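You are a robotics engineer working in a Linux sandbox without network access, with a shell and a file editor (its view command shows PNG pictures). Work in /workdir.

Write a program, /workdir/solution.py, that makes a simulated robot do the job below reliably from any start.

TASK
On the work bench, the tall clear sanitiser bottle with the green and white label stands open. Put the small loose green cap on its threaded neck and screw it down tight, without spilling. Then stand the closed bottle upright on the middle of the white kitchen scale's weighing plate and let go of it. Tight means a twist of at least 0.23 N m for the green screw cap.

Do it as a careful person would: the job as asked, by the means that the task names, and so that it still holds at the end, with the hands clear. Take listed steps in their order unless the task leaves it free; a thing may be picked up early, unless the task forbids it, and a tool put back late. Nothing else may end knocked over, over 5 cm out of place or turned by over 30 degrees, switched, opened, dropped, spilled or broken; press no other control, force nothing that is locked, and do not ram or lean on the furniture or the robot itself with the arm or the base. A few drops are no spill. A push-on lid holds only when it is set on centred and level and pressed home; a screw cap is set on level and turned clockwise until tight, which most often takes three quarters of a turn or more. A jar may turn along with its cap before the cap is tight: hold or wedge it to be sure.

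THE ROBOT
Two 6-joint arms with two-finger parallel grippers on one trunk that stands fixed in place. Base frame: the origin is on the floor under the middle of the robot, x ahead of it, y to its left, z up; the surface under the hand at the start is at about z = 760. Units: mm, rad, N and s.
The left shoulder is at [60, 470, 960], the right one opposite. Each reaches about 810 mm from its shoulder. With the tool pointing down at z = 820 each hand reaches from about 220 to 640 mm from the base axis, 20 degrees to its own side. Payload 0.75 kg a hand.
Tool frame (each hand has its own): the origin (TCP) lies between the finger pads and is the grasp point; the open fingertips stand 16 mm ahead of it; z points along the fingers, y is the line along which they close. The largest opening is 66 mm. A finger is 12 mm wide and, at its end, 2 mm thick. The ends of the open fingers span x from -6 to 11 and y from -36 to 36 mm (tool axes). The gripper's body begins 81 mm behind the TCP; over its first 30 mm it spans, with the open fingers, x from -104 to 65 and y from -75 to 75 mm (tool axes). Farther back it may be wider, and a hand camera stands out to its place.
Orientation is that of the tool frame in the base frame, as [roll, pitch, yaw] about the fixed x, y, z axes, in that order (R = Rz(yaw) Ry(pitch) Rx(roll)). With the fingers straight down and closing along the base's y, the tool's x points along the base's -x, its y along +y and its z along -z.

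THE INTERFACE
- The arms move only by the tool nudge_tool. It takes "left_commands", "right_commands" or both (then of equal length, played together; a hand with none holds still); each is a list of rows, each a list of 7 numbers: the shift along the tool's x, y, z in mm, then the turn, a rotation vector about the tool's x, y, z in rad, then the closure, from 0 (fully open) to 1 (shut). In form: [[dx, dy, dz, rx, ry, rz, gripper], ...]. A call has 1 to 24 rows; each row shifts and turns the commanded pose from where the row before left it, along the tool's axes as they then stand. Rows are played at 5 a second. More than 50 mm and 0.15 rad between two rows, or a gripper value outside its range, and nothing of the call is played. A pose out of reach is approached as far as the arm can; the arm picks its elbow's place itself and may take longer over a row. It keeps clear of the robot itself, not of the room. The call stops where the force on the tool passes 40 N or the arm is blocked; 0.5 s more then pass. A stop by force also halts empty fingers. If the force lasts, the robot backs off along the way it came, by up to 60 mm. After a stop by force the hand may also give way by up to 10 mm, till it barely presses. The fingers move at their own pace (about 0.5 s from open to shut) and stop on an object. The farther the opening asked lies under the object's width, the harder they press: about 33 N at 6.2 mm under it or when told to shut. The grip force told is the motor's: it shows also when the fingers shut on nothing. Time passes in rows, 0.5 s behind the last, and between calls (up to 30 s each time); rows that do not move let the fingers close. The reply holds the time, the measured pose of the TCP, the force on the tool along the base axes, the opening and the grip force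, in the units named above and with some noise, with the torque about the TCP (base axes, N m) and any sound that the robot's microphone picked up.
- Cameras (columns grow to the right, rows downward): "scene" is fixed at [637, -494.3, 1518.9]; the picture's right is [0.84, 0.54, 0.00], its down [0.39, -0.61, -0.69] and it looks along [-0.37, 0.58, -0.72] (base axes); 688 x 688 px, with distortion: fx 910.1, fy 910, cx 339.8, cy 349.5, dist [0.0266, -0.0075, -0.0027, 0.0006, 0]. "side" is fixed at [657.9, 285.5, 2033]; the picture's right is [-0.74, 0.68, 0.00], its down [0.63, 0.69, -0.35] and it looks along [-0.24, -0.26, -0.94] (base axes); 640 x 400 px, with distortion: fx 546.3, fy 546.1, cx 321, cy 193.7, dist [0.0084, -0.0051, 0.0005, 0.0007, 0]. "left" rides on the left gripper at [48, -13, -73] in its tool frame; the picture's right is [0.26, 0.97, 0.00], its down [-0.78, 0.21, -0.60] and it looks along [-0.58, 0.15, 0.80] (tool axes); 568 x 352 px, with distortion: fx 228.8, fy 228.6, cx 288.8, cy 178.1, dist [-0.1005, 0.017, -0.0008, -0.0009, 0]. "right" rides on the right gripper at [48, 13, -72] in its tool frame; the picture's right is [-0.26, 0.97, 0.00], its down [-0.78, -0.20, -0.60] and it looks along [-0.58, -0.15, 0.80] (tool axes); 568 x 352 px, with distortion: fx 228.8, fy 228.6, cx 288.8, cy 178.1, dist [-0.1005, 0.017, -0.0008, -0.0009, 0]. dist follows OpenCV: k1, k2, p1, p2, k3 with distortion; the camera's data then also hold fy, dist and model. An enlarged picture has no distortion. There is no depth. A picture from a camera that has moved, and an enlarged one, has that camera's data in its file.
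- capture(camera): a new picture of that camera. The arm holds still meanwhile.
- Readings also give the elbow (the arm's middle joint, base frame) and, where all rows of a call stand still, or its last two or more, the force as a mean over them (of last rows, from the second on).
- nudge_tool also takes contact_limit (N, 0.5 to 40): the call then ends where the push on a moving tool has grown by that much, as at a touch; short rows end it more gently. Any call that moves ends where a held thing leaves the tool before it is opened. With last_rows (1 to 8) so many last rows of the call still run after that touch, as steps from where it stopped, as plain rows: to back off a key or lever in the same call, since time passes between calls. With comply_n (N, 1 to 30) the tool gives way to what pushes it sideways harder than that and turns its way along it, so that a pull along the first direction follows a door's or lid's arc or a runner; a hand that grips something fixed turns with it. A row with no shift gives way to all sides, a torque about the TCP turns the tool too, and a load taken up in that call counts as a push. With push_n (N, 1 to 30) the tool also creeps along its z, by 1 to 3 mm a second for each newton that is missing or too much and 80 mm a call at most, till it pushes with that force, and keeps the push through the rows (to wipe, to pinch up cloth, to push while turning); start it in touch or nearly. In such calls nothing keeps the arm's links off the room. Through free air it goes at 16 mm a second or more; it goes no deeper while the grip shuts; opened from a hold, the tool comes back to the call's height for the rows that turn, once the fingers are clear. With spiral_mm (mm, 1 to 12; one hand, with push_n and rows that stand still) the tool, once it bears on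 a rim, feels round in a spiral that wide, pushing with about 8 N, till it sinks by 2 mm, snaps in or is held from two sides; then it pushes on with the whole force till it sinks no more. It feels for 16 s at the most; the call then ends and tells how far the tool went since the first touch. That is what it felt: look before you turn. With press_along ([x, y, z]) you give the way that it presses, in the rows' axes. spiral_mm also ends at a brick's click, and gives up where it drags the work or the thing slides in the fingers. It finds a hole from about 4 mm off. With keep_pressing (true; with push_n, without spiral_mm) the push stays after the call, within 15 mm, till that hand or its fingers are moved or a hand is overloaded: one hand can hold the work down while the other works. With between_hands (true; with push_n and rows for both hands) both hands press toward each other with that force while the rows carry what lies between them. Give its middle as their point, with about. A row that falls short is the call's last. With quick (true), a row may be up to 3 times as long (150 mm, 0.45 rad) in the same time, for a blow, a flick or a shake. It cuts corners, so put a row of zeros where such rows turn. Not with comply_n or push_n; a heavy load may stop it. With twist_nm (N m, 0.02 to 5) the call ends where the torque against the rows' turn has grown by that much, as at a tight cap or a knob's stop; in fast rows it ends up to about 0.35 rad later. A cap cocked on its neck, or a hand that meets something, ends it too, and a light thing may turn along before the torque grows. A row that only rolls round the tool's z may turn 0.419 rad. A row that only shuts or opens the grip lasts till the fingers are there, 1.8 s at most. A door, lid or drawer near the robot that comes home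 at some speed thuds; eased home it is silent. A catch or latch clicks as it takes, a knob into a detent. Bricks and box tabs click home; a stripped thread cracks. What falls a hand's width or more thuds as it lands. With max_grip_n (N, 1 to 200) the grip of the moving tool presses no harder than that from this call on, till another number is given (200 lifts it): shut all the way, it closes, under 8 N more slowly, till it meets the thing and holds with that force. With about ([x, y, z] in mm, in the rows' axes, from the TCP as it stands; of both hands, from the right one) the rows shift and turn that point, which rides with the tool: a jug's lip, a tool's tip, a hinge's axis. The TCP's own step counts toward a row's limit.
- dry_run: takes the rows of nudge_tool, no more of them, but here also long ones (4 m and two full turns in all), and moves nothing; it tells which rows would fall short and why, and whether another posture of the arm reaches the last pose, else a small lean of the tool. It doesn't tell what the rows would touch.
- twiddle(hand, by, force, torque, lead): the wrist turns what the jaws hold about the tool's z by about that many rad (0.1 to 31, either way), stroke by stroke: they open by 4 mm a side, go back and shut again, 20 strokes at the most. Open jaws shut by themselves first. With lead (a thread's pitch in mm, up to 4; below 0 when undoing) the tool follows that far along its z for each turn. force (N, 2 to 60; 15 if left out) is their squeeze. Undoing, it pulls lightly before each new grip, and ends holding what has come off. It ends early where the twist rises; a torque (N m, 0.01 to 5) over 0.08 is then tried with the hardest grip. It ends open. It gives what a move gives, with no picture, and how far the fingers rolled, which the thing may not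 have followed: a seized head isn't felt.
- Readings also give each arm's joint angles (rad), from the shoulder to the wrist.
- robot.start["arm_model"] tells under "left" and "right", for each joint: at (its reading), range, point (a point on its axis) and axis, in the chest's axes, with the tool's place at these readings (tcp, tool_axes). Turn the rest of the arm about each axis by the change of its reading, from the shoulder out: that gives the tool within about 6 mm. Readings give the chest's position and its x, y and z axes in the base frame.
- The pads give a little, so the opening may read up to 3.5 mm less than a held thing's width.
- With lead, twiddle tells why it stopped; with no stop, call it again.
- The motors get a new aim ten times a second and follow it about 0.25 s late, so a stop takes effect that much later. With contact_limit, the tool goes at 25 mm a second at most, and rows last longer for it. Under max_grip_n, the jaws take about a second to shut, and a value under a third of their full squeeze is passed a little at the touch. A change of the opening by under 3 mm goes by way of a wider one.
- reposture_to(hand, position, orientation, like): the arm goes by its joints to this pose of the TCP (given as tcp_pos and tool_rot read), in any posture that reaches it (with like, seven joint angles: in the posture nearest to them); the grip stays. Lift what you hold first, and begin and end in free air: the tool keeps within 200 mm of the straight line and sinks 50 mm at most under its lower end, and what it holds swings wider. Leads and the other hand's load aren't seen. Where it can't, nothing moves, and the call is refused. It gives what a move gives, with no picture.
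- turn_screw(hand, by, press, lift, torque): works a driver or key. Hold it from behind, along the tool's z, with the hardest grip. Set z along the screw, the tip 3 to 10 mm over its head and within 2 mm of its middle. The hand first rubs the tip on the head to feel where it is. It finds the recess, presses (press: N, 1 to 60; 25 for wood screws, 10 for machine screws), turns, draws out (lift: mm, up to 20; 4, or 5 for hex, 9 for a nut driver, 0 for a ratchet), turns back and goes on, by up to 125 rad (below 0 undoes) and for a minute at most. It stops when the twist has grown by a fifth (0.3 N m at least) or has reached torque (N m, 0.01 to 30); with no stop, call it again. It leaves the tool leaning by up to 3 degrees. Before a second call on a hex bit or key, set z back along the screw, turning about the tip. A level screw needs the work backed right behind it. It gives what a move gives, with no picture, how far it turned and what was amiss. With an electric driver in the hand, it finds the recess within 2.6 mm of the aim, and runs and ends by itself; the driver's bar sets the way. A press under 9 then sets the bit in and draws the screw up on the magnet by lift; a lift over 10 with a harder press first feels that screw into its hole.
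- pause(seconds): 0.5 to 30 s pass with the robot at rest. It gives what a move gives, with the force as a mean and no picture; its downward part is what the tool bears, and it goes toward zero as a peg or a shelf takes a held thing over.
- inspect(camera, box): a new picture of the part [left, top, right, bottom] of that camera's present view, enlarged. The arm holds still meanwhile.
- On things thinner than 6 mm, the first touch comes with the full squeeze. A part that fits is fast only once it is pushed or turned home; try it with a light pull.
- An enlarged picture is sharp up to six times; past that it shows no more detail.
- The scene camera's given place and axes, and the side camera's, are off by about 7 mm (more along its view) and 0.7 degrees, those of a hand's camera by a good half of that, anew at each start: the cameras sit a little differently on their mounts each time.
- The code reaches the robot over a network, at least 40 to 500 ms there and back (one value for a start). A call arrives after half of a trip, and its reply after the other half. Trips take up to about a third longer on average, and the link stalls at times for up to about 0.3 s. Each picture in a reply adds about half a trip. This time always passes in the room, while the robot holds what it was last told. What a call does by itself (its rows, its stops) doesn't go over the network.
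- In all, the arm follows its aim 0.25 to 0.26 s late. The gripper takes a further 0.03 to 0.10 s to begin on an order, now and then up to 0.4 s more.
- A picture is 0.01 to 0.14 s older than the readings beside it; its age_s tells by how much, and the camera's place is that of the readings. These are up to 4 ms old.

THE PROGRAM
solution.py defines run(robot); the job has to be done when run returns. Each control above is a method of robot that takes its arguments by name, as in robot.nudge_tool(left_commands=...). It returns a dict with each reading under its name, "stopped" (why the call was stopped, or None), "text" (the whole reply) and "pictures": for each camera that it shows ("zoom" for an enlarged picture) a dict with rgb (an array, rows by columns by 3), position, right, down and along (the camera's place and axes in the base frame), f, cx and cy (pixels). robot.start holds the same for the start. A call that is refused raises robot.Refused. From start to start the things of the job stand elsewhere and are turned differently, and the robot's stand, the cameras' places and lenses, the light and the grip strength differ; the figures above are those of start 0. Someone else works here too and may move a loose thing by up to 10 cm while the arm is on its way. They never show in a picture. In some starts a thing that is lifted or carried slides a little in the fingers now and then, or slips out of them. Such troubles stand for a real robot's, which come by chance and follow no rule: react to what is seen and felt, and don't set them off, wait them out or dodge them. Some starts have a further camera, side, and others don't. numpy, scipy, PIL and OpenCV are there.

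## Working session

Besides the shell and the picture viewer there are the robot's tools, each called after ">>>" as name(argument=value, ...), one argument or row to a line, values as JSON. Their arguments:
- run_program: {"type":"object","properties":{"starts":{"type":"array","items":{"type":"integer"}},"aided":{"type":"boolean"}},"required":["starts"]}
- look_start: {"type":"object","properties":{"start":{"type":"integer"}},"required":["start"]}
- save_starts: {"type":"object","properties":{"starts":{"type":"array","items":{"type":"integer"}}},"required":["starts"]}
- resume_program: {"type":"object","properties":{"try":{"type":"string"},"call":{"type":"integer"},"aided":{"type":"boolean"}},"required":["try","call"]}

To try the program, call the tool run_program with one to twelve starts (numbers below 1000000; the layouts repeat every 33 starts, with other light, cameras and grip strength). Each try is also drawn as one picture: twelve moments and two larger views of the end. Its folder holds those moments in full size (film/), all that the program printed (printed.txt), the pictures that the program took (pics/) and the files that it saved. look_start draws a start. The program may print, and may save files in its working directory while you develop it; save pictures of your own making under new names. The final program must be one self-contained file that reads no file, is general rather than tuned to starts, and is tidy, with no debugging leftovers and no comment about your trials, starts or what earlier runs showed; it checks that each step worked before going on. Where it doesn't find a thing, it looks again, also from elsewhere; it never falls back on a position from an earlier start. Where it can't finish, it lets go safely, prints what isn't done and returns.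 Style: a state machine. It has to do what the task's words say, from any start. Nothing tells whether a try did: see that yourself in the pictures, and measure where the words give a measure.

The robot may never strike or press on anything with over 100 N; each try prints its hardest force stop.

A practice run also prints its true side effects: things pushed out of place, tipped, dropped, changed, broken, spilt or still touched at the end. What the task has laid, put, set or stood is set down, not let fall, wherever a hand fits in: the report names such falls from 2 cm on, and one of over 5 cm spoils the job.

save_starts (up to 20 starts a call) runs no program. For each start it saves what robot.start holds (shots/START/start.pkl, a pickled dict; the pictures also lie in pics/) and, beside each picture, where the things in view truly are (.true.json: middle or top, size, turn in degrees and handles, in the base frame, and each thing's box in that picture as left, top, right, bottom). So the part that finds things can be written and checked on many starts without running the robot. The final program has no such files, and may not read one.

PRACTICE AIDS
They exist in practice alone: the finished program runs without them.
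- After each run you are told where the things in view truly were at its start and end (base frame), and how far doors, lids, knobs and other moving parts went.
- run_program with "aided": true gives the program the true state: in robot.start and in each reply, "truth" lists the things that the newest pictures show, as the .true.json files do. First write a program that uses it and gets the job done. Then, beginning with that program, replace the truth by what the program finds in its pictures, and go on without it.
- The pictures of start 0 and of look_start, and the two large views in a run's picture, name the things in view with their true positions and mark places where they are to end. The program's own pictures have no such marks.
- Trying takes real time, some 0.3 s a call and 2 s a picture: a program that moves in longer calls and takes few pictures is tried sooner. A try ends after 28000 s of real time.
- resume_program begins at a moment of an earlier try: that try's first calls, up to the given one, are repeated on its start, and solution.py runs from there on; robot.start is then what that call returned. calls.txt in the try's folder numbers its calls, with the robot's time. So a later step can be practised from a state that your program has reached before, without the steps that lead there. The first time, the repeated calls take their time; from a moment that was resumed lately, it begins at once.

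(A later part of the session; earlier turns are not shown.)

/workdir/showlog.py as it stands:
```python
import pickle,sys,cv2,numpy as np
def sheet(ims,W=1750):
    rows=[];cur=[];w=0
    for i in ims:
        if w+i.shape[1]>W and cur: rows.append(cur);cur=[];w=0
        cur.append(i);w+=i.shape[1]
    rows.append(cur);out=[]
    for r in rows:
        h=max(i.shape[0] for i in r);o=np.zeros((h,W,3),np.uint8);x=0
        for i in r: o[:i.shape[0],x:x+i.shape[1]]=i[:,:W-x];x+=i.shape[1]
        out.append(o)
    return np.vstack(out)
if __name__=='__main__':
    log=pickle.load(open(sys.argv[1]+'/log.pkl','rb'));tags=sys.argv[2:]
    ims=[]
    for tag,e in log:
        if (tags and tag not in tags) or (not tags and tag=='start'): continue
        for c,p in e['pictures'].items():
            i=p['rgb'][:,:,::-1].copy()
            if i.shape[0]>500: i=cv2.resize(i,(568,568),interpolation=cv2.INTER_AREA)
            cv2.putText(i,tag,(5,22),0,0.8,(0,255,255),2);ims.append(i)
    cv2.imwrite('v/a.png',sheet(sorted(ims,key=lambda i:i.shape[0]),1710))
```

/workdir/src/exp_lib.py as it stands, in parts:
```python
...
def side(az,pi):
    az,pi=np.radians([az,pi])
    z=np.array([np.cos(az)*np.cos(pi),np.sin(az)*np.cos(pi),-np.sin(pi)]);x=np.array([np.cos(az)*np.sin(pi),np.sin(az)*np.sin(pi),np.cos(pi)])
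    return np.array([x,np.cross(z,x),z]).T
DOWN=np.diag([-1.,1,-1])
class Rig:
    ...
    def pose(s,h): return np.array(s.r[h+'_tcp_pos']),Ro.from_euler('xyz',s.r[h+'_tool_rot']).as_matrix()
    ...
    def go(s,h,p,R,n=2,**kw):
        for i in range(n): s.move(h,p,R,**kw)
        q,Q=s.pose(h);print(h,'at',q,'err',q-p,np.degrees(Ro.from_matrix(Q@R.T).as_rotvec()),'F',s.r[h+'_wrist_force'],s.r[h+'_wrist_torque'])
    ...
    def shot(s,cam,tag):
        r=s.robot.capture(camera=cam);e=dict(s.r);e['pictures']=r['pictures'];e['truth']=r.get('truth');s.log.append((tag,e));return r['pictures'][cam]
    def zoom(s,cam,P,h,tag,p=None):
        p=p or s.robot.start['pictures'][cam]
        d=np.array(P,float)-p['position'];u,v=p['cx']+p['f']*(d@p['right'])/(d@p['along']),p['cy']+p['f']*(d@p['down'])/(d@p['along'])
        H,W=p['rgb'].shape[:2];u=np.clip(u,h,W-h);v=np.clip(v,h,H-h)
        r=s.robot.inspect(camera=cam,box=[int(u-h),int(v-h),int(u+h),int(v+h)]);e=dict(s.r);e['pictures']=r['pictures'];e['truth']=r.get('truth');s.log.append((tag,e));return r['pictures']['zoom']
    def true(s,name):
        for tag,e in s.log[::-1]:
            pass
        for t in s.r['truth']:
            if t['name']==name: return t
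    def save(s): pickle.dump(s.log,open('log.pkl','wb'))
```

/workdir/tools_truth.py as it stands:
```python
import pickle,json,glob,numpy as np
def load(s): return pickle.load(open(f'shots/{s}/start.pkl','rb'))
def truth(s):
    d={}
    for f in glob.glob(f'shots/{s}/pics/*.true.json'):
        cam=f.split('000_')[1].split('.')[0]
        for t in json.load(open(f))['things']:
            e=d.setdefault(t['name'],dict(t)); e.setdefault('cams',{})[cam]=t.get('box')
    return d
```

View /workdir/v/a.png

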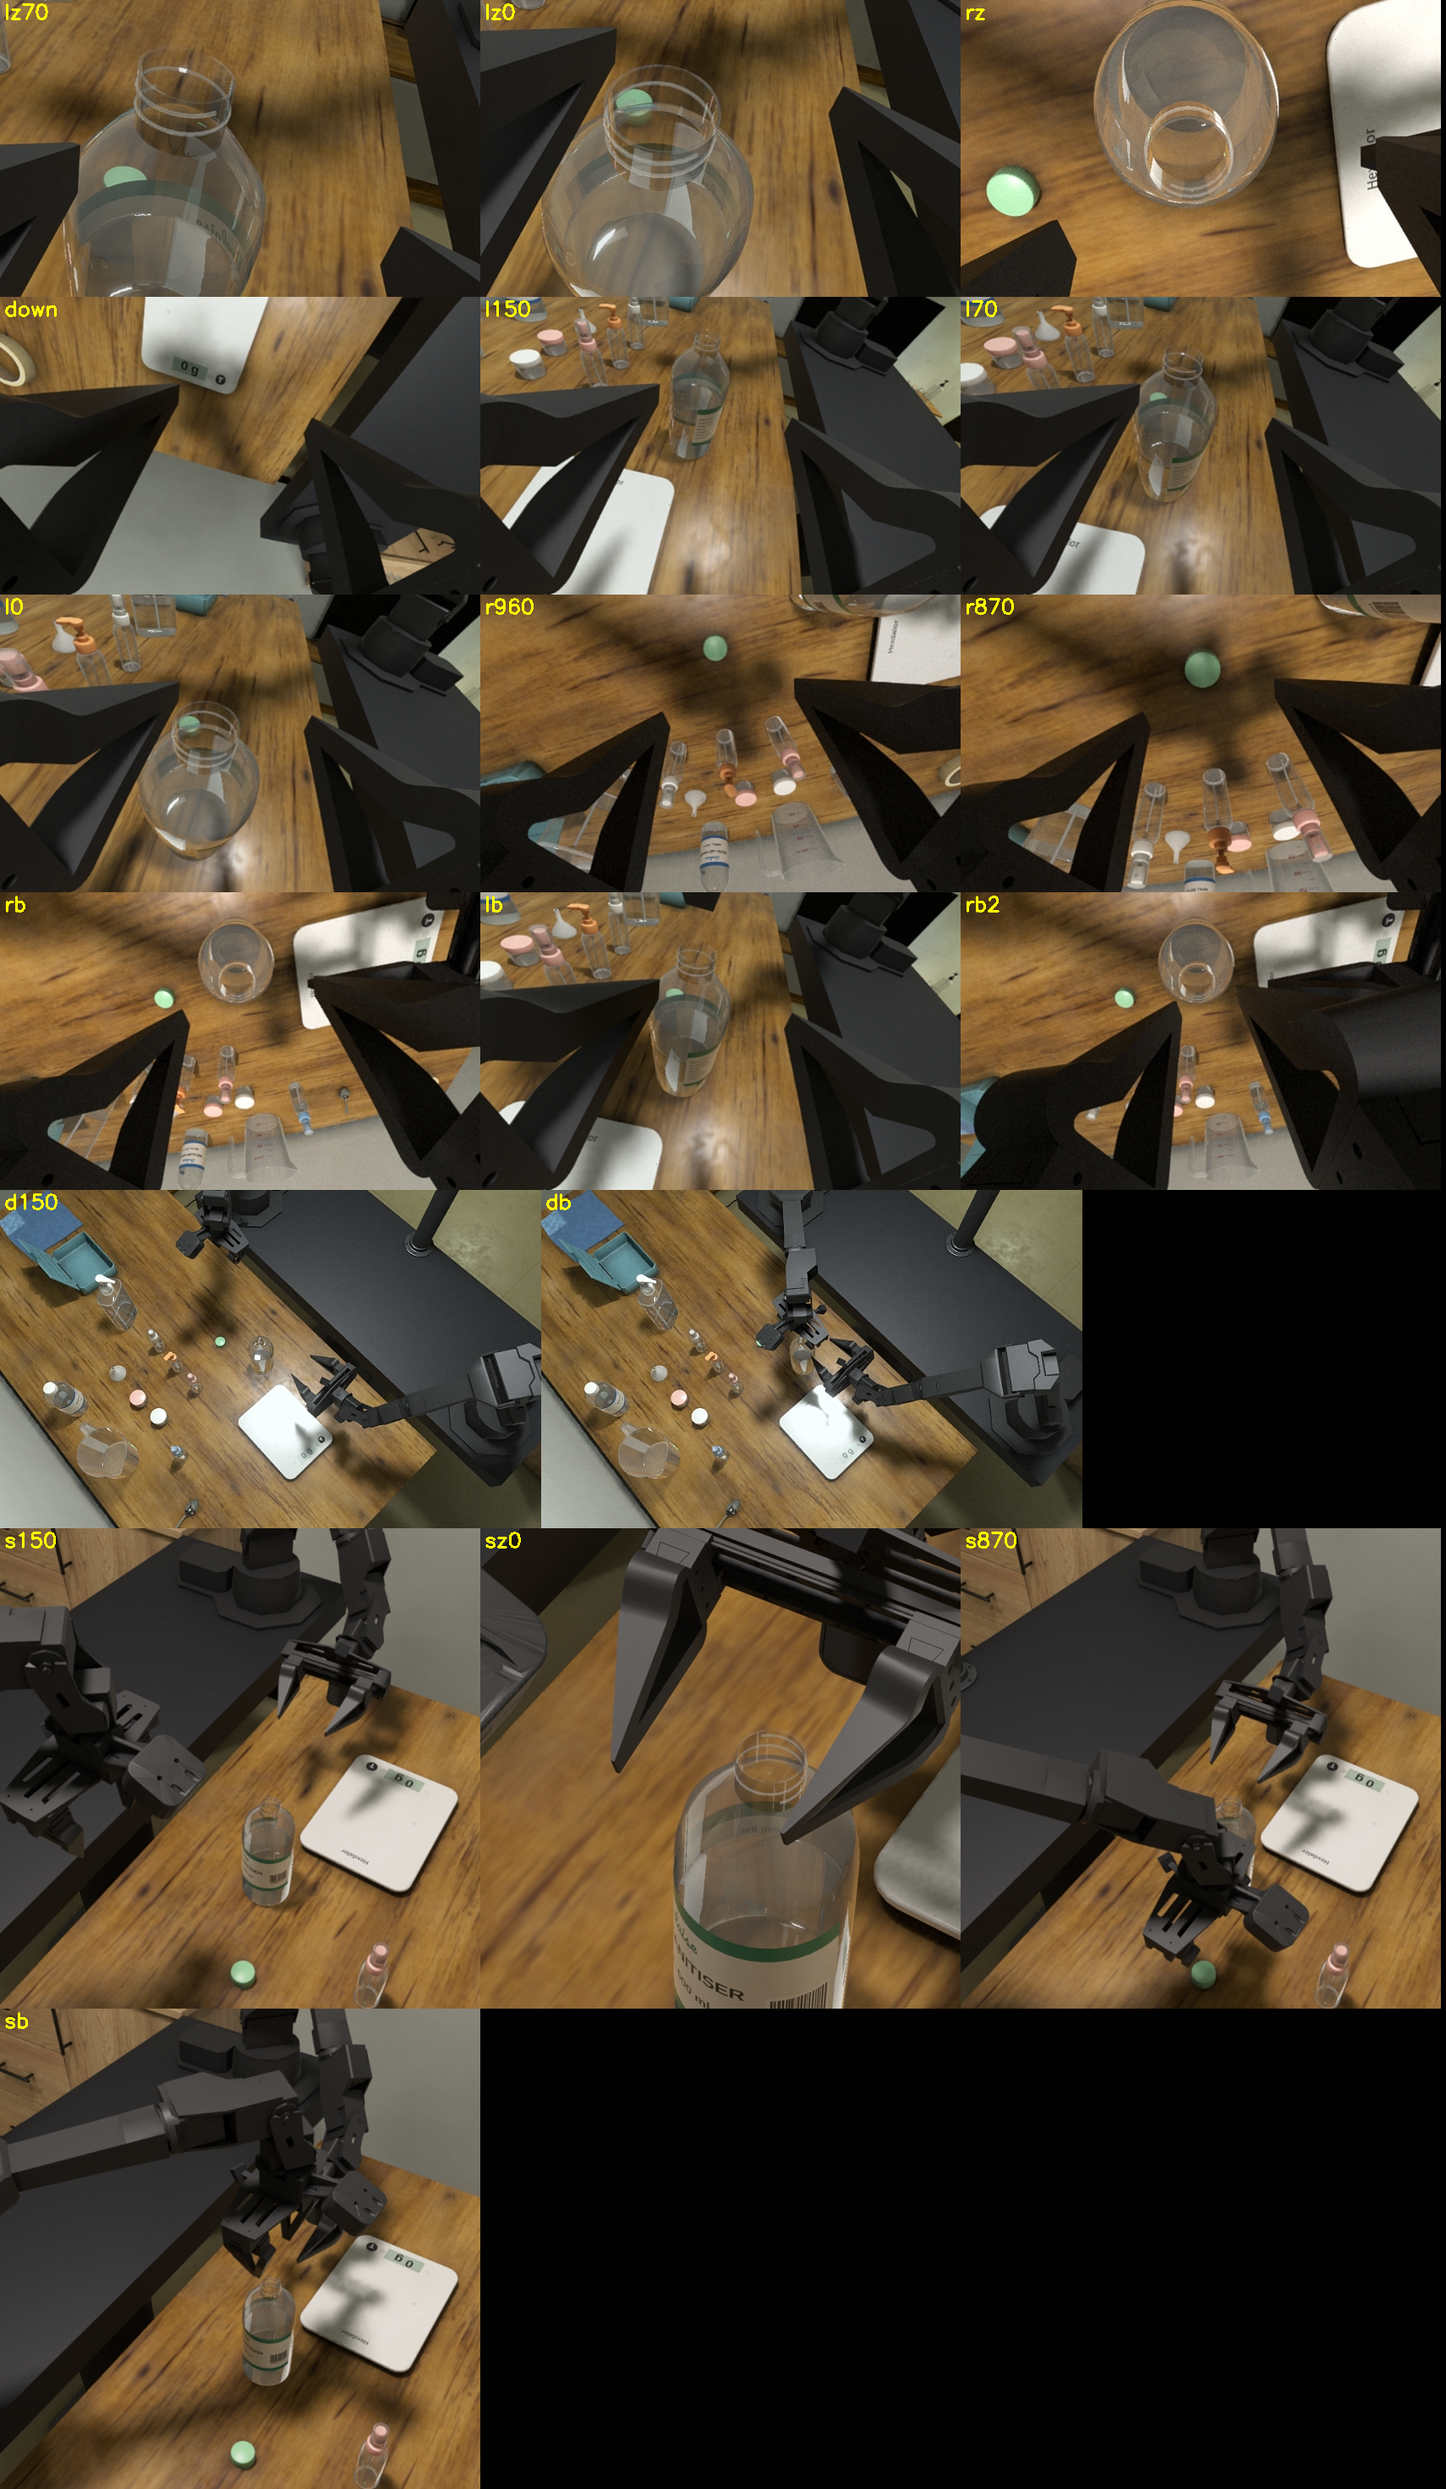

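```bash
cd /workdir; cat > src/a_geom.py <<'E'
import cv2
import numpy as np
from scipy import ndimage
from scipy.optimize import least_squares
from scipy.spatial.transform import Rotation

BENCH_Z = 760.0
UP = np.array([0.0, 0.0, 1.0])


def rotation(vector):
    return Rotation.from_rotvec(vector).as_matrix()


def rotation_vector(matrix):
    return Rotation.from_matrix(matrix).as_rotvec()


def unit(vector):
    return vector / np.linalg.norm(vector, axis=-1, keepdims=True)


def blur(image, sigma):
    return cv2.GaussianBlur(image, (0, 0), sigma)


def sample(image, pixels):
    """Bilinear look-up of an image at an array of (column, row) pixels; 0 outside."""
    flat = np.nan_to_num(pixels.reshape(-1, 2), nan=-9.0).clip(-9, 9999).astype(np.float32)
    count = len(flat)
    flat = np.resize(flat, (-(-count // 1024), 1024, 2))
    values = cv2.remap(image, flat, None, cv2.INTER_LINEAR)
    return values.reshape(-1, *image.shape[2:])[:count].reshape(pixels.shape[:-1] + image.shape[2:])


class View:
    """A picture with its lens and the best known pose of its camera."""

    def __init__(self, picture, camera):
        self.camera = camera
        self.rgb = picture["rgb"]
        self.height, self.width = self.rgb.shape[:2]
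        self.focal = np.array([picture["f"], picture.get("fy", picture["f"])], float)
        self.centre = np.array([picture["cx"], picture["cy"]], float)
        self.dist = np.array(picture.get("dist", np.zeros(5)), float)
        axes = np.array([picture["right"], picture["down"], picture["along"]], float).T
        self.told = (Rotation.from_matrix(axes).as_matrix(), np.array(picture["position"], float))
        self.pose = self.told
        self.cache = {}

    def project(self, points, pose=None):
        axes, place = pose or self.pose
        local = (points - place) @ axes
        depth = np.where(local[..., 2] > 5.0, local[..., 2], np.nan)
        x, y = local[..., 0] / depth, local[..., 1] / depth
        k1, k2, p1, p2, k3 = self.dist
        r2 = x * x + y * y
        gain = 1 + r2 * (k1 + r2 * (k2 + r2 * k3))
        u = x * gain + 2 * p1 * x * y + p2 * (r2 + 2 * x * x)
        v = y * gain + p1 * (r2 + 2 * y * y) + 2 * p2 * x * y
        return np.stack([u, v], -1) * self.focal + self.centre

    def local_rays(self, pixels):
        lens = np.array([[self.focal[0], 0, self.centre[0]], [0, self.focal[1], self.centre[1]], [0, 0, 1]])
        stop = (cv2.TERM_CRITERIA_COUNT, 20, 0)
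        flat = cv2.undistortPointsIter(np.array(pixels, float).reshape(-1, 1, 2), lens, self.dist, None, None, stop)
        return np.c_[flat.reshape(-1, 2), np.ones(len(flat))]

    def inside(self, pixels, margin=1.0):
        with np.errstate(invalid="ignore"):
            return np.all((pixels >= margin) & (pixels <= np.array([self.width, self.height]) - 1 - margin), -1)

    def logs(self):
        """Channels: log brightness, warmth (red over blue) and greenness (green over red)."""
        if "logs" not in self.cache:
            red, green, blue = np.moveaxis(np.log(self.rgb.astype(np.float32) + 8.0), -1, 0)
            light = np.log(self.rgb.astype(np.float32).mean(2) + 8.0)
            self.cache["logs"] = np.dstack([light, red - blue, green - red])
        return self.cache["logs"]


def on_level(rays, pose, z=BENCH_Z):
    """Where rays given in a camera's axes meet the level plane at height z."""
    axes, place = pose
    ways = rays @ axes.T
    return place + ways * ((z - place[2]) / np.minimum(ways[..., 2:], -1e-3))


def moved(pose, change, pivot):
    """The pose turned about the pivot by change[:3] and shifted by change[3:]."""
    turn = rotation(change[:3])
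    return turn @ pose[0], pivot + turn @ (pose[1] - pivot) + change[3:]
E
cat > t_col.py <<'E'
exec(open('src/a_geom.py').read())
from tools_truth import *
from showlog import sheet
ims=[]
for s,c in((1,'right'),(5,'right'),(12,'left'),(27,'right')):
    v=View(load(s)['pictures'][c],c);L=blur(v.logs(),1)
    ims+= [v.rgb[:,:,::-1],cv2.applyColorMap(np.clip((L[...,1]+0.3)*130,0,255).astype(np.uint8),cv2.COLORMAP_TURBO),cv2.applyColorMap(np.clip((L[...,2]+0.6)*220,0,255).astype(np.uint8),cv2.COLORMAP_TURBO)]
cv2.imwrite('v/a.png',sheet(ims,1710))
for s in range(40):
    o=[]
    for c,p in load(s)['pictures'].items():
        v=View(p,c);L=blur(v.logs(),1.5);m=(L[...,1]>0.6)
        o.append((c,np.round(np.median(L[m],0),2).tolist()))
    print(s,o) if s%3==0 else 0
E
python3 t_col.py
```

```text
0 [('scene', [4.610000133514404, 0.8899999856948853, -0.30000001192092896]), ('right', [4.630000114440918, 0.8799999952316284, -0.30000001192092896]), ('left', [4.53000020980835, 0.8100000023841858, -0.25999999046325684]), ('side', [4.650000095367432, 0.7699999809265137, -0.23999999463558197])]
3 [('scene', [4.670000076293945, 0.8500000238418579, -0.28999999165534973]), ('right', [4.300000190734863, 0.8500000238418579, -0.27000001072883606]), ('left', [4.739999771118164, 0.8199999928474426, -0.27000001072883606]), ('side', [4.510000228881836, 0.8199999928474426, -0.2800000011920929])]
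6 [('scene', [4.75, 0.7799999713897705, -0.25999999046325684]), ('right', [4.760000228881836, 0.7400000095367432, -0.23999999463558197]), ('left', [4.869999885559082, 0.7200000286102295, -0.23000000417232513]), ('side', [4.690000057220459, 0.7300000190734863, -0.23000000417232513])]
9 [('scene', [4.619999885559082, 0.7799999713897705, -0.25]), ('right', [4.659999847412109, 0.8199999928474426, -0.25999999046325684]), ('left', [4.670000076293945, 0.7699999809265137, -0.23999999463558197]), ('side', [4.570000171661377, 0.8100000023841858, -0.27000001072883606])]
12 [('scene', [4.78000020980835, 0.8999999761581421, -0.3100000023841858]), ('right', [4.670000076293945, 0.8799999952316284, -0.3100000023841858]), ('left', [4.670000076293945, 0.9200000166893005, -0.3199999928474426]), ('side', [4.75, 0.8299999833106995, -0.2800000011920929])]
15 [('scene', [4.670000076293945, 0.75, -0.23999999463558197]), ('right', [4.670000076293945, 0.7200000286102295, -0.20999999344348907]), ('left', [4.650000095367432, 0.6700000166893005, -0.18000000715255737]), ('side', [4.639999866485596, 0.7799999713897705, -0.25])]
18 [('scene', [4.599999904632568, 0.8999999761581421, -0.30000001192092896]), ('right', [4.71999979019165, 0.8600000143051147, -0.2800000011920929]), ('left', [4.449999809265137, 0.8500000238418579, -0.2800000011920929]), ('side', [4.599999904632568, 0.7599999904632568, -0.23000000417232513])]
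21 [('scene', [4.539999961853027, 0.8700000047683716, -0.30000001192092896]), ('right', [4.489999771118164, 0.8199999928474426, -0.25999999046325684]), ('left', [4.539999961853027, 0.7599999904632568, -0.23999999463558197]), ('side', [4.630000114440918, 0.7900000214576721, -0.23999999463558197])]
24 [('scene', [4.550000190734863, 0.8600000143051147, -0.28999999165534973]), ('right', [4.730000019073486, 0.8700000047683716, -0.3100000023841858]), ('left', [4.639999866485596, 0.8500000238418579, -0.30000001192092896]), ('side', [4.53000020980835, 0.8100000023841858, -0.27000001072883606])]
27 [('scene', [4.639999866485596, 0.7900000214576721, -0.23000000417232513]), ('right', [4.489999771118164, 0.7300000190734863, -0.1899999976158142]), ('left', [4.53000020980835, 0.7900000214576721, -0.23999999463558197]), ('side', [4.539999961853027, 0.7900000214576721, -0.23999999463558197])]
30 [('scene', [4.539999961853027, 0.7400000095367432, -0.23999999463558197]), ('right', [4.630000114440918, 0.75, -0.23999999463558197]), ('left', [4.559999942779541, 0.6700000166893005, -0.1899999976158142]), ('side', [4.5, 0.7200000286102295, -0.23000000417232513])]
33 [('scene', [4.75, 0.8700000047683716, -0.2800000011920929]), ('right', [4.679999828338623, 0.8500000238418579, -0.2800000011920929]), ('left', [4.639999866485596, 0.8100000023841858, -0.25999999046325684]), ('side', [4.739999771118164, 0.7900000214576721, -0.23999999463558197])]
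36 [('scene', [4.769999980926514, 0.7699999809265137, -0.25]), ('right', [4.650000095367432, 0.7300000190734863, -0.23000000417232513]), ('left', [4.78000020980835, 0.6899999976158142, -0.1899999976158142]), ('side', [4.730000019073486, 0.8299999833106995, -0.2800000011920929])]
39 [('scene', [4.71999979019165, 0.8100000023841858, -0.25]), ('right', [4.5, 0.699999988079071, -0.20999999344348907]), ('left', [4.71999979019165, 0.8500000238418579, -0.30000001192092896]), ('side', [4.809999942779541, 0.7699999809265137, -0.25])]
```

View /workdir/v/a.png

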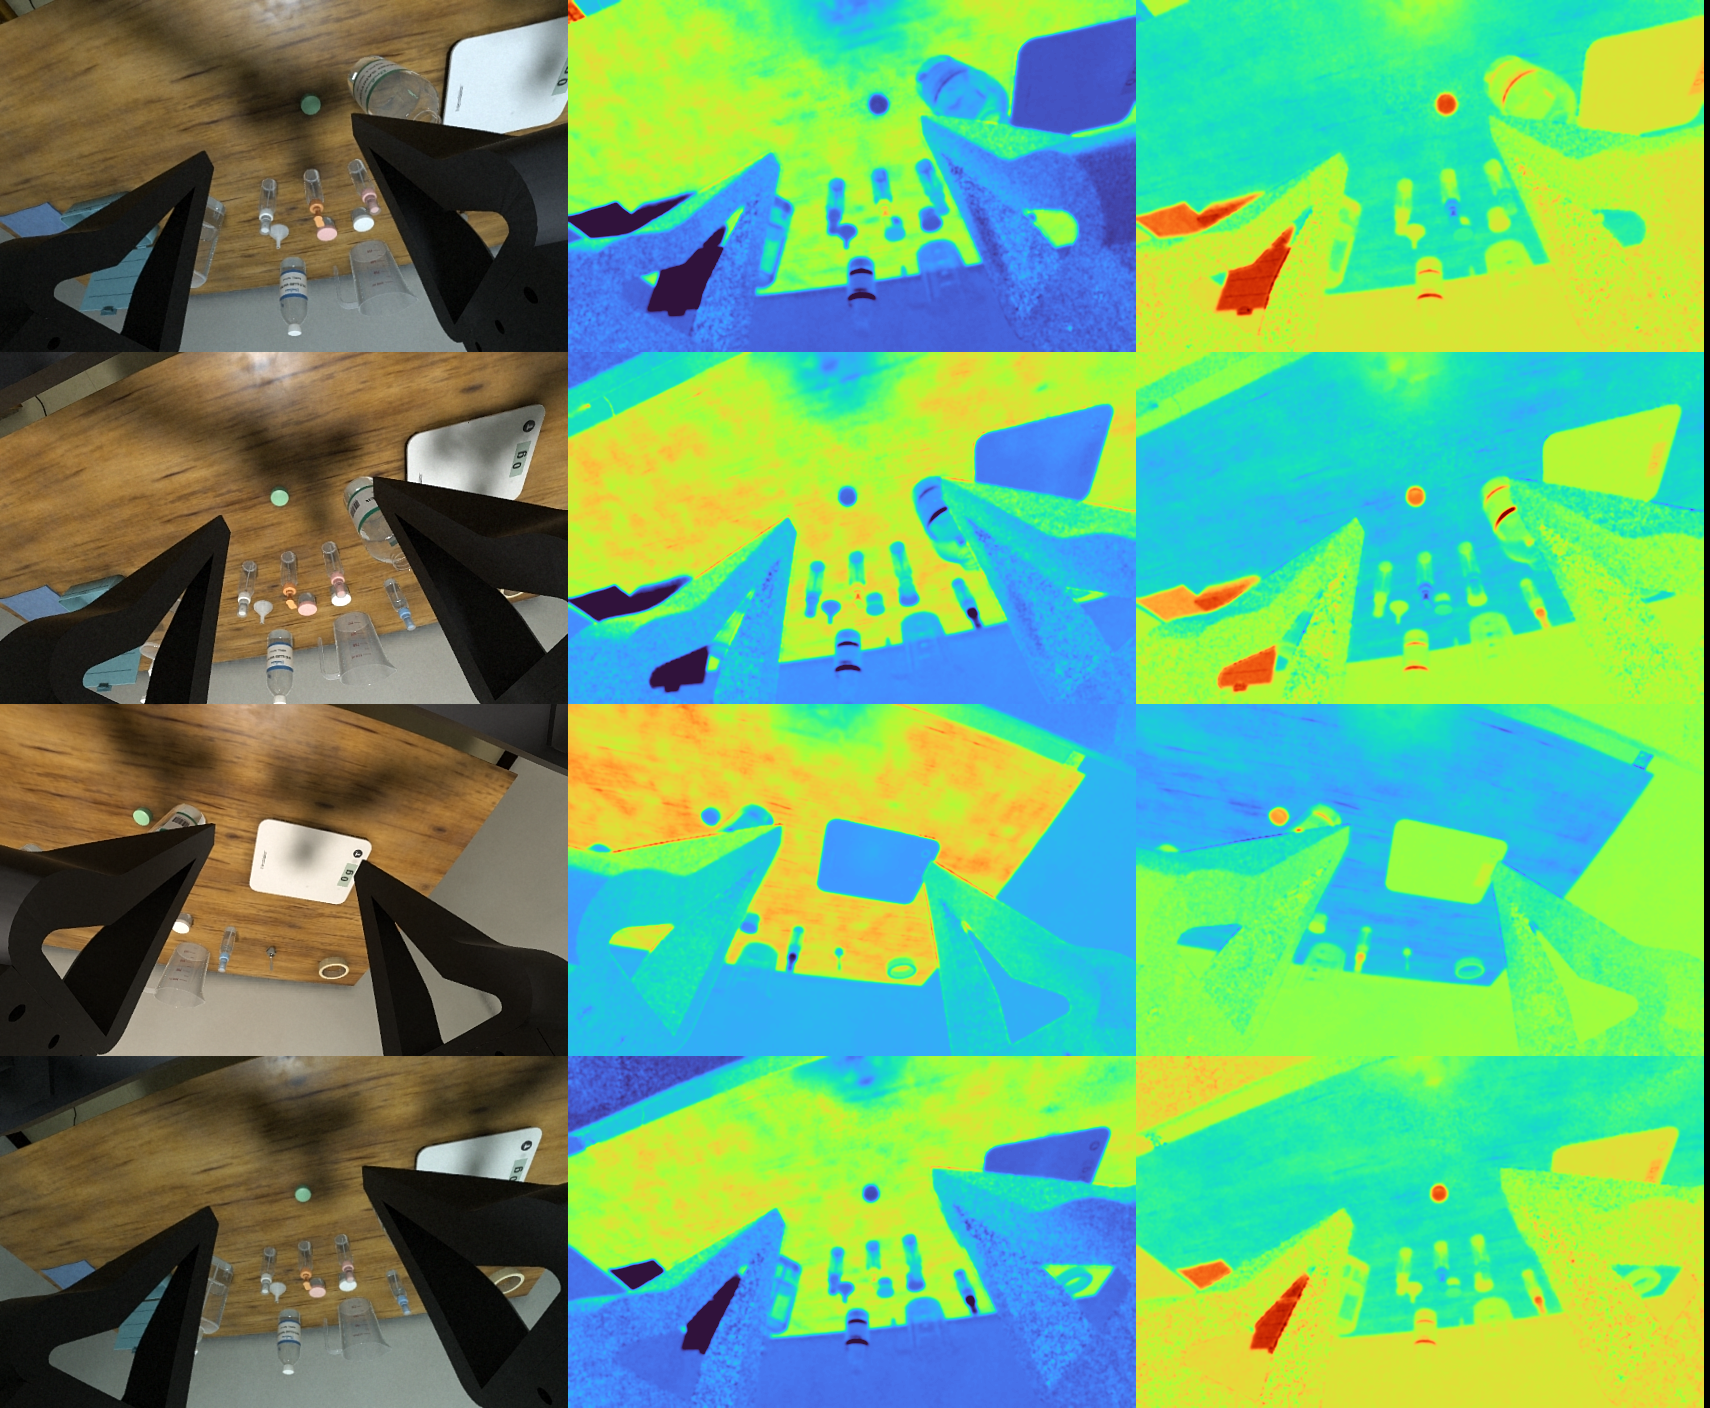

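```bash
cd /workdir; cat > src/b_bench.py <<'E'


# ---------------------------------------------------------------- true camera poses from the wood grain

CELL = 1.25
GRID_X = np.arange(190.0, 790.0, CELL)
GRID_Y = np.arange(-520.0, 480.0, CELL)
GRID = np.dstack([*np.meshgrid(GRID_X, GRID_Y, indexing="ij"), np.full((len(GRID_X), len(GRID_Y)), BENCH_Z)])
PATCH = 16
FIXED_CAMERA_ERROR = np.r_[np.radians([0.5] * 3), [6.0] * 3]
HAND_ERROR = np.r_[np.radians([2.5] * 3), [6.0] * 3]


def wood_colour(view):
    """Median brightness, warmth and greenness of the wood in this picture."""
    if "wood colour" not in view.cache:
        logs = blur(view.logs(), 1.0)[::3, ::3].reshape(-1, 3)
        warm = logs[(logs[:, 1] > 0.55) & (logs[:, 0] > 3.8)]
        view.cache["wood colour"] = np.median(warm, 0) if len(warm) > 50 else np.array([4.6, 0.8, -0.26])
    return view.cache["wood colour"]


def wood_mask(view):
    if "wood" not in view.cache:
        light, warmth, _ = np.moveaxis(blur(view.logs(), 1.0) - wood_colour(view), -1, 0)
        wood = ((warmth > -0.33) & (light > -1.05)).astype(np.uint8)
        wood = cv2.morphologyEx(wood, cv2.MORPH_CLOSE, np.ones((3, 3), np.uint8))
        view.cache["wood"] = cv2.erode(wood, np.ones((5, 5), np.uint8), borderValue=0).astype(np.float32)
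    return view.cache["wood"]


def grain(view):
    """The wood grain seen from straight above, contrast-normalised, and how well each cell is seen."""
    pixels = np.nan_to_num(view.project(GRID[::4, ::4]), nan=-1e4).astype(np.float32)
    sharp = np.linalg.norm(np.gradient(pixels, axis=0), axis=-1) / (4 * CELL)
    coarse = np.float32([[0.25, 0, 0], [0, 0.25, 0]])
    flags = cv2.INTER_LINEAR | cv2.WARP_INVERSE_MAP
    pixels, sharp = (cv2.warpAffine(a, coarse, GRID.shape[1::-1], flags=flags, borderValue=(-1e4, -1e4))
                     for a in (pixels, sharp))
    seen = (cv2.remap(wood_mask(view), pixels, None, cv2.INTER_LINEAR) > 0.99) & (sharp > 0.3) & (sharp < 20)
    seen = seen.astype(np.float32)
    light = view.logs()[..., 0]
    if seen.any() and np.median(sharp[seen > 0]) > 1.4:
        light = blur(light, 0.45 * float(np.median(sharp[seen > 0])))
    light = cv2.remap(light, pixels, None, cv2.INTER_CUBIC) * seen
    detail = seen * (blur(light, 1.0) / (blur(seen, 1.0) + 1e-6) - blur(light, 3.5) / (blur(seen, 3.5) + 1e-6))
    contrast = np.sqrt(blur(detail * detail, 7.0) / (blur(seen, 7.0) + 1e-6) + 0.006 ** 2)
    return np.clip(detail / contrast, -2.5, 2.5), seen * np.clip(sharp, 0, 1.2) ** 2


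def patch_cells(weight, stride):
    cover = cv2.blur((weight > 0).astype(np.float32), (2 * PATCH, 2 * PATCH))
    cells = np.argwhere(cover[PATCH:-PATCH:stride, PATCH:-PATCH:stride] > 0.55)
    return cells * stride + PATCH


def match_surfaces(first, second, cells, reach):
    """Correlation of each patch of the first grain with the second, for all shifts up to reach."""
    wide = np.pad(second, reach)
    surfaces = []
    for i, j in cells:
        patch = first[i - PATCH:i + PATCH, j - PATCH:j + PATCH]
        area = wide[i - PATCH:i + PATCH + 2 * reach, j - PATCH:j + PATCH + 2 * reach]
        surfaces.append(cv2.matchTemplate(area, patch, cv2.TM_CCORR) / (np.sum(patch * patch) + 1e-6))
    return np.array(surfaces)


def grain_shifts(first, second):
    """Small shifts between two nearly aligned grains: points, their partners and a whitening matrix each."""
    (a, seen_a), (b, seen_b) = first, second
    both = cv2.erode(((seen_a > 0) & (seen_b > 0)).astype(np.float32), np.ones((3, 3), np.uint8))
    i, j = patch_cells(both, PATCH).T

    def mean(image):
        return cv2.blur(image * both, (2 * PATCH, 2 * PATCH))[i, j]

    gx, gy = np.gradient((a + b) / 2, CELL)
    ax, ay = np.gradient(a, CELL)
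    bx, by = np.gradient(b, CELL)
    alike = mean(a * b) / np.sqrt(mean(a * a) * mean(b * b) + 1e-9)
    cross = mean(ax * by + ay * bx) / 2
    shared = np.array([[mean(ax * bx), cross], [cross, mean(ay * by)]]).transpose(2, 0, 1)
    strength, ways = np.linalg.eigh(shared)
    pull = np.einsum("nij,ni->nj", ways, np.c_[mean(gx * (a - b)), mean(gy * (a - b))])
    shift = np.einsum("nij,nj->ni", ways, np.clip(pull / np.maximum(strength, 0.004), -3, 3))
    whiten = np.sqrt(20 * strength.clip(0) / (1.1 - alike)[:, None])[..., None] * ways.transpose(0, 2, 1)
    good = alike > 0.45
    points = GRID[i, j][good]
    return points, points + np.c_[shift, np.zeros(len(shift))][good], whiten[good]


class Bench:
    """A map of the bench's wood grain, against which every picture's true camera pose is found."""

    def __init__(self, view):
        self.views = [view]
        self.random = np.random.default_rng(0)
        self.redraw()

    def redraw(self):
        self.grains = [grain(view) for view in self.views]
        weight = sum(seen for _, seen in self.grains)
        self.map = (sum(detail * seen for detail, seen in self.grains) / (weight + 1e-6), weight)

    def search(self, view, pivot, spread, reach):
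        """Move the view's pose to where most patches of its grain agree with the map."""
        detail, seen = grain(view)
        cells = patch_cells(seen * cv2.dilate(self.map[1], np.ones((15, 15), np.uint8)), PATCH)
        if len(cells) < 8:
            return
        cells = cells[np.argsort(-cv2.blur(seen, (PATCH, PATCH))[tuple(cells.T)])[:220]]
        surfaces = match_surfaces(detail, self.map[0], cells, reach)
        peaks = np.c_[np.unravel_index(surfaces.reshape(len(cells), -1).argmax(1), surfaces.shape[1:])] - reach
        surfaces = ndimage.maximum_filter(surfaces, (1, 3, 5)).clip(0) ** 2
        points = GRID[tuple(cells.T)]
        rays = (points - view.pose[1]) @ view.pose[0]
        slopes = np.stack([on_level(rays, moved(view.pose, step, pivot)) - points
                           for step in np.diag(spread) * 0.01], -1)[:, :2] / (0.01 * CELL)
        noise = np.array([1.5, 4.0])

        def solve(chosen):
            rows = (slopes[chosen] / noise[:, None]).reshape(len(chosen), -1, 6)
            aims = (peaks[chosen] / noise).reshape(len(chosen), -1, 1)
            columns = rows.transpose(0, 2, 1)
            return np.linalg.solve(columns @ rows + np.eye(6), columns @ aims)[..., 0]

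        guesses = solve(self.random.integers(len(cells), size=(3000, 3)))
        at = np.rint(np.einsum("nij,hj->hni", slopes, guesses)).astype(int) + reach
        within = np.all((at >= 0) & (at <= 2 * reach), -1)
        at = at.clip(0, 2 * reach)
        support = (surfaces[np.arange(len(cells)), at[..., 0], at[..., 1]] * within).sum(1)
        best = guesses[np.argmax(support - 0.05 * (guesses ** 2).sum(1))]
        for _ in range(3):
            agree = np.flatnonzero(np.linalg.norm((slopes @ best - peaks) / noise, axis=1) < 2.0)
            if len(agree) < 4:
                return
            best = solve(agree[None])[0]
        view.pose = moved(view.pose, best * spread, pivot)

    def refine(self, view, pivot, spread):
        """Polish the view's pose; returns the number of patches that agree with the map."""
        start, change, count = view.pose, np.zeros(6), 0
        for _ in range(4):
            points, partners, whiten = grain_shifts(grain(view), self.map)
            if len(points) < 8:
                return 0
            rays = (points - view.pose[1]) @ view.pose[0]

            def misfit(trial):
                gaps = (on_level(rays, moved(start, trial * spread, pivot)) - partners)[:, :2]
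                return np.r_[np.einsum("nij,nj->ni", whiten, gaps).ravel(), trial]

            fit = least_squares(misfit, change, loss="cauchy", f_scale=1.5)
            step, change = np.abs(fit.x - change).max(), fit.x
            view.pose = moved(start, change * spread, pivot)
            count = int(np.sum(np.linalg.norm(fit.fun[:-6].reshape(-1, 2), axis=1) < 3))
            if step < 0.03:
                break
        return count

    def locate(self, view, pivot, spread):
        """Find the view's true pose, starting from its present one; returns whether that worked."""
        start = view.pose
        for reaches in ((10,), (48, 16, 8)):
            view.pose = start
            for reach in reaches:
                self.search(view, pivot, spread, reach)
            view.support = self.refine(view, pivot, spread)
            view.overlap = len(patch_cells(grain(view)[1] * self.map[1], PATCH))
            if view.support >= max(15, 0.5 * view.overlap):
                return True
        view.pose = start
        return False

    def adjust(self, views):
        """Add located views to the map and fit the poses of all its views to one another."""
        self.views += views
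        for _ in range(2):
            self.redraw()
            links = []
            for m, first in enumerate(self.views):
                for n, second in enumerate(self.views[:m]):
                    points, partners, whiten = grain_shifts(self.grains[m], self.grains[n])
                    if len(points) >= 8:
                        links.append((m, n, (points - first.pose[1]) @ first.pose[0],
                                      (partners - second.pose[1]) @ second.pose[0], whiten))
            height = self.views[0].pose[1][2] - BENCH_Z

            def poses(changes):
                return [moved(view.told, change * view.spread, view.pivot)
                        for view, change in zip(self.views, changes.reshape(-1, 6))]

            def misfit(changes):
                trial = poses(changes)
                size = height / (trial[0][1][2] - BENCH_Z)
                gaps = [np.einsum("nij,nj->ni", whiten, (on_level(a, trial[m]) - on_level(b, trial[n]))[:, :2])
                        for m, n, a, b, whiten in links]
                gaps = 0.5 * size * np.concatenate([np.zeros((0, 2)), *gaps]).ravel()
                return np.r_[np.sign(gaps) * np.sqrt(np.log1p(gaps * gaps)), changes]

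            start = []
            for view in self.views:
                turn = view.pose[0] @ view.told[0].T
                shift = view.pose[1] - view.pivot - turn @ (view.told[1] - view.pivot)
                start.append(np.r_[rotation_vector(turn), shift] / view.spread)
            for view, pose in zip(self.views, poses(least_squares(misfit, np.ravel(start), max_nfev=15).x)):
                view.pose = pose
        self.redraw()
E
cat > t_reg.py <<'E'
exec(open('src/a_geom.py').read()+open('src/b_bench.py').read())
from tools_truth import *
import time,sys
np.set_printoptions(precision=1,suppress=True,linewidth=200)
def setup(st,cams=('side','right','left')):
    V={c:View(p,c) for c,p in st['pictures'].items()}
    for c,v in V.items():
        v.pivot=np.array(st[c+'_tcp_pos']) if c in('left','right') else v.told[1]
        v.spread=HAND_ERROR if c in('left','right') else FIXED_CAMERA_ERROR
    b=Bench(V['scene']);ok=[];info=[]
    for c in cams:
        v=V[c];r=b.locate(v,v.pivot,v.spread*(1 if c!='side' else 2));info.append((c,r,v.support,v.overlap))
        if r: ok.append(v)
    b.adjust(ok)
    return V,b,info
if __name__=='__main__':
  for s in range(int(sys.argv[1]),int(sys.argv[2])):
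    st=load(s);t=time.time()
    V,b,info=setup(st,('right','left'))
    print(s,info,round(time.time()-t,1),[np.degrees(rotation_vector(v.pose[0]@v.told[0].T)) for v in b.views],b.views[0].pose[1]-b.views[0].told[1])
E
export OMP_NUM_THREADS=1; python3 t_reg.py 0 20 > o1.txt & python3 t_reg.py 20 40 > o2.txt; wait; cat o1.txt o2.txt | sed 's/array//g'
```

```text
0 [('right', True, 220, 239), ('left', True, 212, 230)] 1.4 [([-0.1,  0.5,  0.5]), ([ 2.5, -0.7,  0.4]), ([ 1.7, -3.5,  0.8])] [-5.7 -3.  -1.6]
1 [('right', True, 45, 84), ('left', True, 323, 330)] 0.8 [([ 0.1, -0.5,  0.2]), ([ 1.3, -0.8,  0.3]), ([-1.5,  1.7,  1.8])] [ 0.9 -7.9 -2. ]
2 [('right', True, 277, 298), ('left', True, 305, 330)] 1.1 [([-0.3, -0.3, -0.3]), ([ 0.3, -0.5,  1. ]), ([-4. , -2.7,  0.8])] [ 6.   4.7 -5.6]
3 [('right', True, 286, 319), ('left', True, 213, 239)] 1.1 [([ 0. , -0.3,  0.1]), ([ 3.7,  1.3, -2.9]), ([-1.6,  0.8,  3.8])] [ 0.6 -1.4  1.5]
4 [('right', True, 352, 377), ('left', True, 207, 213)] 1.4 [([-0.1,  0.8, -0.3]), ([ 2.9, -0.5,  3.2]), ([3.1, 0. , 2.2])] [-2.4 -5.7  4.5]
5 [('right', True, 303, 391), ('left', True, 331, 353)] 0.8 [([-0.2,  0.4,  0.4]), ([ 2.4,  1. , -1.3]), ([-2.8,  1.5, -0. ])] [ 5.1 -1.3 -4.5]
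6 [('right', True, 188, 201), ('left', True, 163, 282)] 0.8 [([-0.2, -0.4, -0.1]), ([0.4, 0.6, 4.6]), ([ 1.6, -1. , -2.6])] [-0.6  0.6 -1.1]
7 [('right', True, 365, 385), ('left', True, 310, 325)] 1.1 [([0.1, 0.4, 0. ]), ([ 1. , -2.1,  0.4]), ([-1.6, -0.3,  4.1])] [-0.8 -7.   1.3]
8 [('right', True, 112, 126), ('left', True, 113, 213)] 0.7 [([ 0.1, -0.6,  0.1]), ([-2. , -1.4,  2.3]), ([3. , 0.1, 3. ])] [-5.9 -1.5 -2.4]
9 [('right', True, 146, 273), ('left', True, 295, 313)] 0.8 [([-0.1,  0.4, -0.4]), ([2.4, 2.6, 1.7]), ([-1.7,  2.7, -0. ])] [ 3.4  1.1 -1.8]
10 [('right', True, 153, 161), ('left', True, 262, 272)] 1.0 [([-0.1,  0.1,  0. ]), ([-2.1, -0.5,  1.4]), ([ 1.3,  3.4, -1. ])] [-1.1 -0.1 -2.8]
11 [('right', True, 274, 298), ('left', True, 149, 293)] 0.7 [([0.4, 0.1, 0.2]), ([ 1.4, -2.1, -1.6]), ([-2.7,  0.5, -1. ])] [-1.4 -3.6 -2. ]
12 [('right', True, 405, 429), ('left', True, 375, 391)] 0.8 [([-0.2,  0.1, -0.3]), ([ 0.2, -2.1,  0.7]), ([ 0.6, -2.2, -1.3])] [-1.4  4.1 -4.1]
13 [('right', True, 372, 400), ('left', True, 268, 290)] 0.8 [([ 0.6, -0.2, -0.4]), ([0.3, 0.8, 1.8]), ([-0.4,  0.8,  1.3])] [-0.1  1.6 -1.7]
14 [('right', True, 91, 113), ('left', True, 244, 262)] 1.3 [([ 0.6, -0.8, -0.1]), ([ 0.9,  4.6, -3.7]), ([-1.2,  0.6, -0.2])] [ 2.2  1.3 -6.2]
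15 [('right', True, 410, 424), ('left', True, 333, 348)] 0.8 [([ 0. ,  0.2, -0. ]), ([ 1.4, -1. , -0.5]), ([ 0.1, -0.7,  3.5])] [3.2 0.2 1.8]
16 [('right', True, 111, 121), ('left', True, 193, 211)] 1.0 [([0.4, 0.2, 0.4]), ([1.8, 1.1, 1.1]), ([ 1.9, -5.6,  0.3])] [-5.  -3.4 -3.2]
17 [('right', True, 367, 398), ('left', True, 195, 310)] 0.7 [([ 0.5, -0.6,  0.1]), ([-1.2, -1.7,  2.8]), ([-1.4, -1.6, -0.8])] [ 2.7 -0.7 -1.8]
18 [('right', True, 388, 412), ('left', True, 198, 303)] 0.7 [([ 0.2,  0.2, -0.5]), ([0.7, 4. , 1.2]), ([-1.1, -0.4,  0.1])] [-1.4  4.4 -0.3]
19 [('right', True, 263, 288), ('left', True, 324, 337)] 1.0 [([ 0.5, -0.3, -0.1]), ([-1.1, -0.7,  0.5]), ([-1.2,  2.8, -0.3])] [ 1.3 -1.   5.8]
20 [('right', True, 342, 370), ('left', True, 374, 394)] 1.5 [([ 0.6, -0.6, -0.3]), ([-1.1, -2.3, -0.8]), ([-3.3,  0.9, -1.8])] [ 2.3  3.9 -6.2]
21 [('right', True, 86, 96), ('left', True, 283, 295)] 1.3 [([-0.2, -0. , -0.4]), ([1.9, 3.2, 0.6]), ([-2.2,  3.4, -0.6])] [ 7.8 -2.6 -0.4]
22 [('right', True, 334, 369), ('left', True, 252, 282)] 0.8 [([-0. , -0.6, -0.3]), ([-1. , -0. ,  1.2]), ([ 3.3, -1.1, -1.7])] [-4.7  3.3  4.1]
23 [('right', True, 190, 210), ('left', True, 298, 306)] 1.2 [([-0.3, -0.2, -0.1]), ([-2.5, -5. , -2.2]), ([ 1.2, -2.8,  2.1])] [ 2.5 -1.8  0.2]
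24 [('right', True, 383, 400), ('left', True, 280, 289)] 1.1 [([ 0.3,  0.2, -0.1]), ([ 1.9,  3. , -0.8]), ([-0.3, -1.4,  0.7])] [-3.3  1.   2.9]
25 [('right', True, 259, 282), ('left', True, 229, 256)] 0.8 [([ 0.1,  0.1, -0.2]), ([ 2.2, -0.2, -1.9]), ([ 0.9, -2.2,  0.6])] [-2.7  2.  -3. ]
26 [('right', True, 66, 71), ('left', True, 225, 262)] 0.7 [([ 0. ,  0.1, -0. ]), ([-1.3, -2. ,  0.3]), ([-0.9,  0.5,  1.1])] [-1.9  1.9 -5. ]
27 [('right', True, 281, 294), ('left', True, 308, 324)] 1.0 [([ 0.5, -0.3, -0.5]), ([-1.2, -2.6,  1.1]), ([-1.7,  2.7,  0.6])] [ 3.8  3.7 -4.9]
28 [('right', True, 151, 183), ('left', True, 275, 285)] 0.7 [([-0.7, -0. , -0.1]), ([0.7, 1.1, 0.7]), ([-3.6,  1.2,  3.9])] [ 1.7 -3.5  0.6]
29 [('right', True, 167, 301), ('left', True, 270, 281)] 0.7 [([-0.2, -0.1,  0.2]), ([ 1.2, -1.4,  1.1]), ([-0.8,  1.8, -0.1])] [ 1.5 -8.   0.3]
30 [('right', True, 323, 337), ('left', True, 298, 313)] 1.1 [([-0.5, -0.7, -0.2]), ([0.6, 0.5, 1.5]), ([-0.1, -2.2, -2.2])] [ 2.5  2.4 -3.2]
31 [('right', True, 359, 384), ('left', True, 359, 382)] 1.4 [([-0.3, -0.1,  0.4]), ([3.3, 0.6, 0.3]), ([-0.4,  4.7, -1.5])] [ 0.3 -6.6  1.3]
32 [('right', True, 313, 329), ('left', True, 321, 348)] 0.8 [([ 0. ,  0.6, -0.2]), ([ 1.2,  3.5, -1.3]), ([-1. , -0.8, -2.7])] [ 3.8  3.6 -2.5]
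33 [('right', True, 249, 270), ('left', True, 314, 329)] 1.1 [([ 0.5,  0.1, -0.1]), ([ 2.6, -0.9,  0.1]), ([ 0.9, -4.2,  0.4])] [ 1.6  0.2 -1. ]
34 [('right', True, 336, 359), ('left', True, 185, 246)] 0.8 [([ 0.1,  0.1, -0.4]), ([ 1.2, -0.3,  1.1]), ([-1.9,  1.9,  2.9])] [-0.1  3.8 -5.2]
35 [('right', True, 90, 97), ('left', True, 291, 311)] 1.0 [([ 0.5,  0.3, -0.1]), ([ 0.8, -0.1,  1.1]), ([-4.7, -2. ,  0.2])] [ 4.6 -4.5  1.2]
36 [('right', True, 335, 352), ('left', True, 288, 310)] 1.1 [([ 0. , -0.5, -0. ]), ([ 3.2,  1.9, -2.1]), ([-1. ,  1. ,  3.1])] [ 1.   0.9 -5.7]
37 [('right', True, 203, 381), ('left', True, 204, 224)] 1.1 [([ 0.1,  0.1, -0.5]), ([ 2.8, -0. ,  4. ]), ([3.1, 0.4, 2.5])] [-3.8 -1.6 -1.6]
38 [('right', True, 301, 327), ('left', True, 304, 329)] 1.1 [([0. , 0.1, 0.2]), ([ 2.1,  0.7, -0.6]), ([-2.4,  1.2, -0. ])] [ 2.8 -0.2 -6.3]
39 [('right', True, 283, 309), ('left', True, 202, 223)] 0.7 [([-0.5,  0.3,  0.1]), ([0.3, 0.5, 4.2]), ([ 1.5, -1.4, -3.1])] [0.5 2.2 0.8]
```

```bash
cd /workdir; cat > src/e2.py <<'E'
def run(robot):
    g=Rig(robot)
    B=np.array(g.true('sanitiser refill bottle')['centre']);C=np.array(g.true('green screw cap')['centre'])
    g.zoom('scene',B,120,'sz')
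    g.go('right',[360,-260,1040],DOWN,1)
    def box(cam,b,tag):
        r=robot.inspect(camera=cam,box=b);e=dict(g.r);e['pictures']=r['pictures'];g.log.append((tag,e))
    g.shot('right','rf');box('right',[190,60,430,210],'rfz')
    g.go('left',[400,130,1050],side(-85,90),1)
    g.go('left',[420,60,1050],side(-85,60),1)
    g.shot('left','lf');box('left',[170,60,410,210],'lfz')
    R=side(-85,0)
    N=np.array([B[0],B[1],928.])
    g.go('left',N-170*R[:,2]+[0,0,60],R,1)
    g.go('left',N-170*R[:,2]+[0,0,-5],R)
    p=g.shot('left','lh');g.zoom('left',B+[0,0,30],70,'lhz',p)
    R=side(-85,15)
    g.go('left',N-130*R[:,2],R)
    p=g.shot('left','l130');g.zoom('left',B+[0,0,10],85,'lz130',p)
    g.go('left',N-70*R[:,2]+[0,0,-5],R)
    p=g.shot('left','l70');g.zoom('left',N,70,'lz70',p)
    g.go('right',[C[0],C[1],1000],DOWN,1)
    p=g.shot('right','rc');g.zoom('right',C,30,'rcz',p)
    g.go('right',[B[0],B[1],1000],DOWN)
    p=g.shot('right','rb');g.zoom('right',N,70,'rz',p)
    g.save()
E
cat src/exp_lib.py src/e2.py > solution.py
```

```text
(no output)
```

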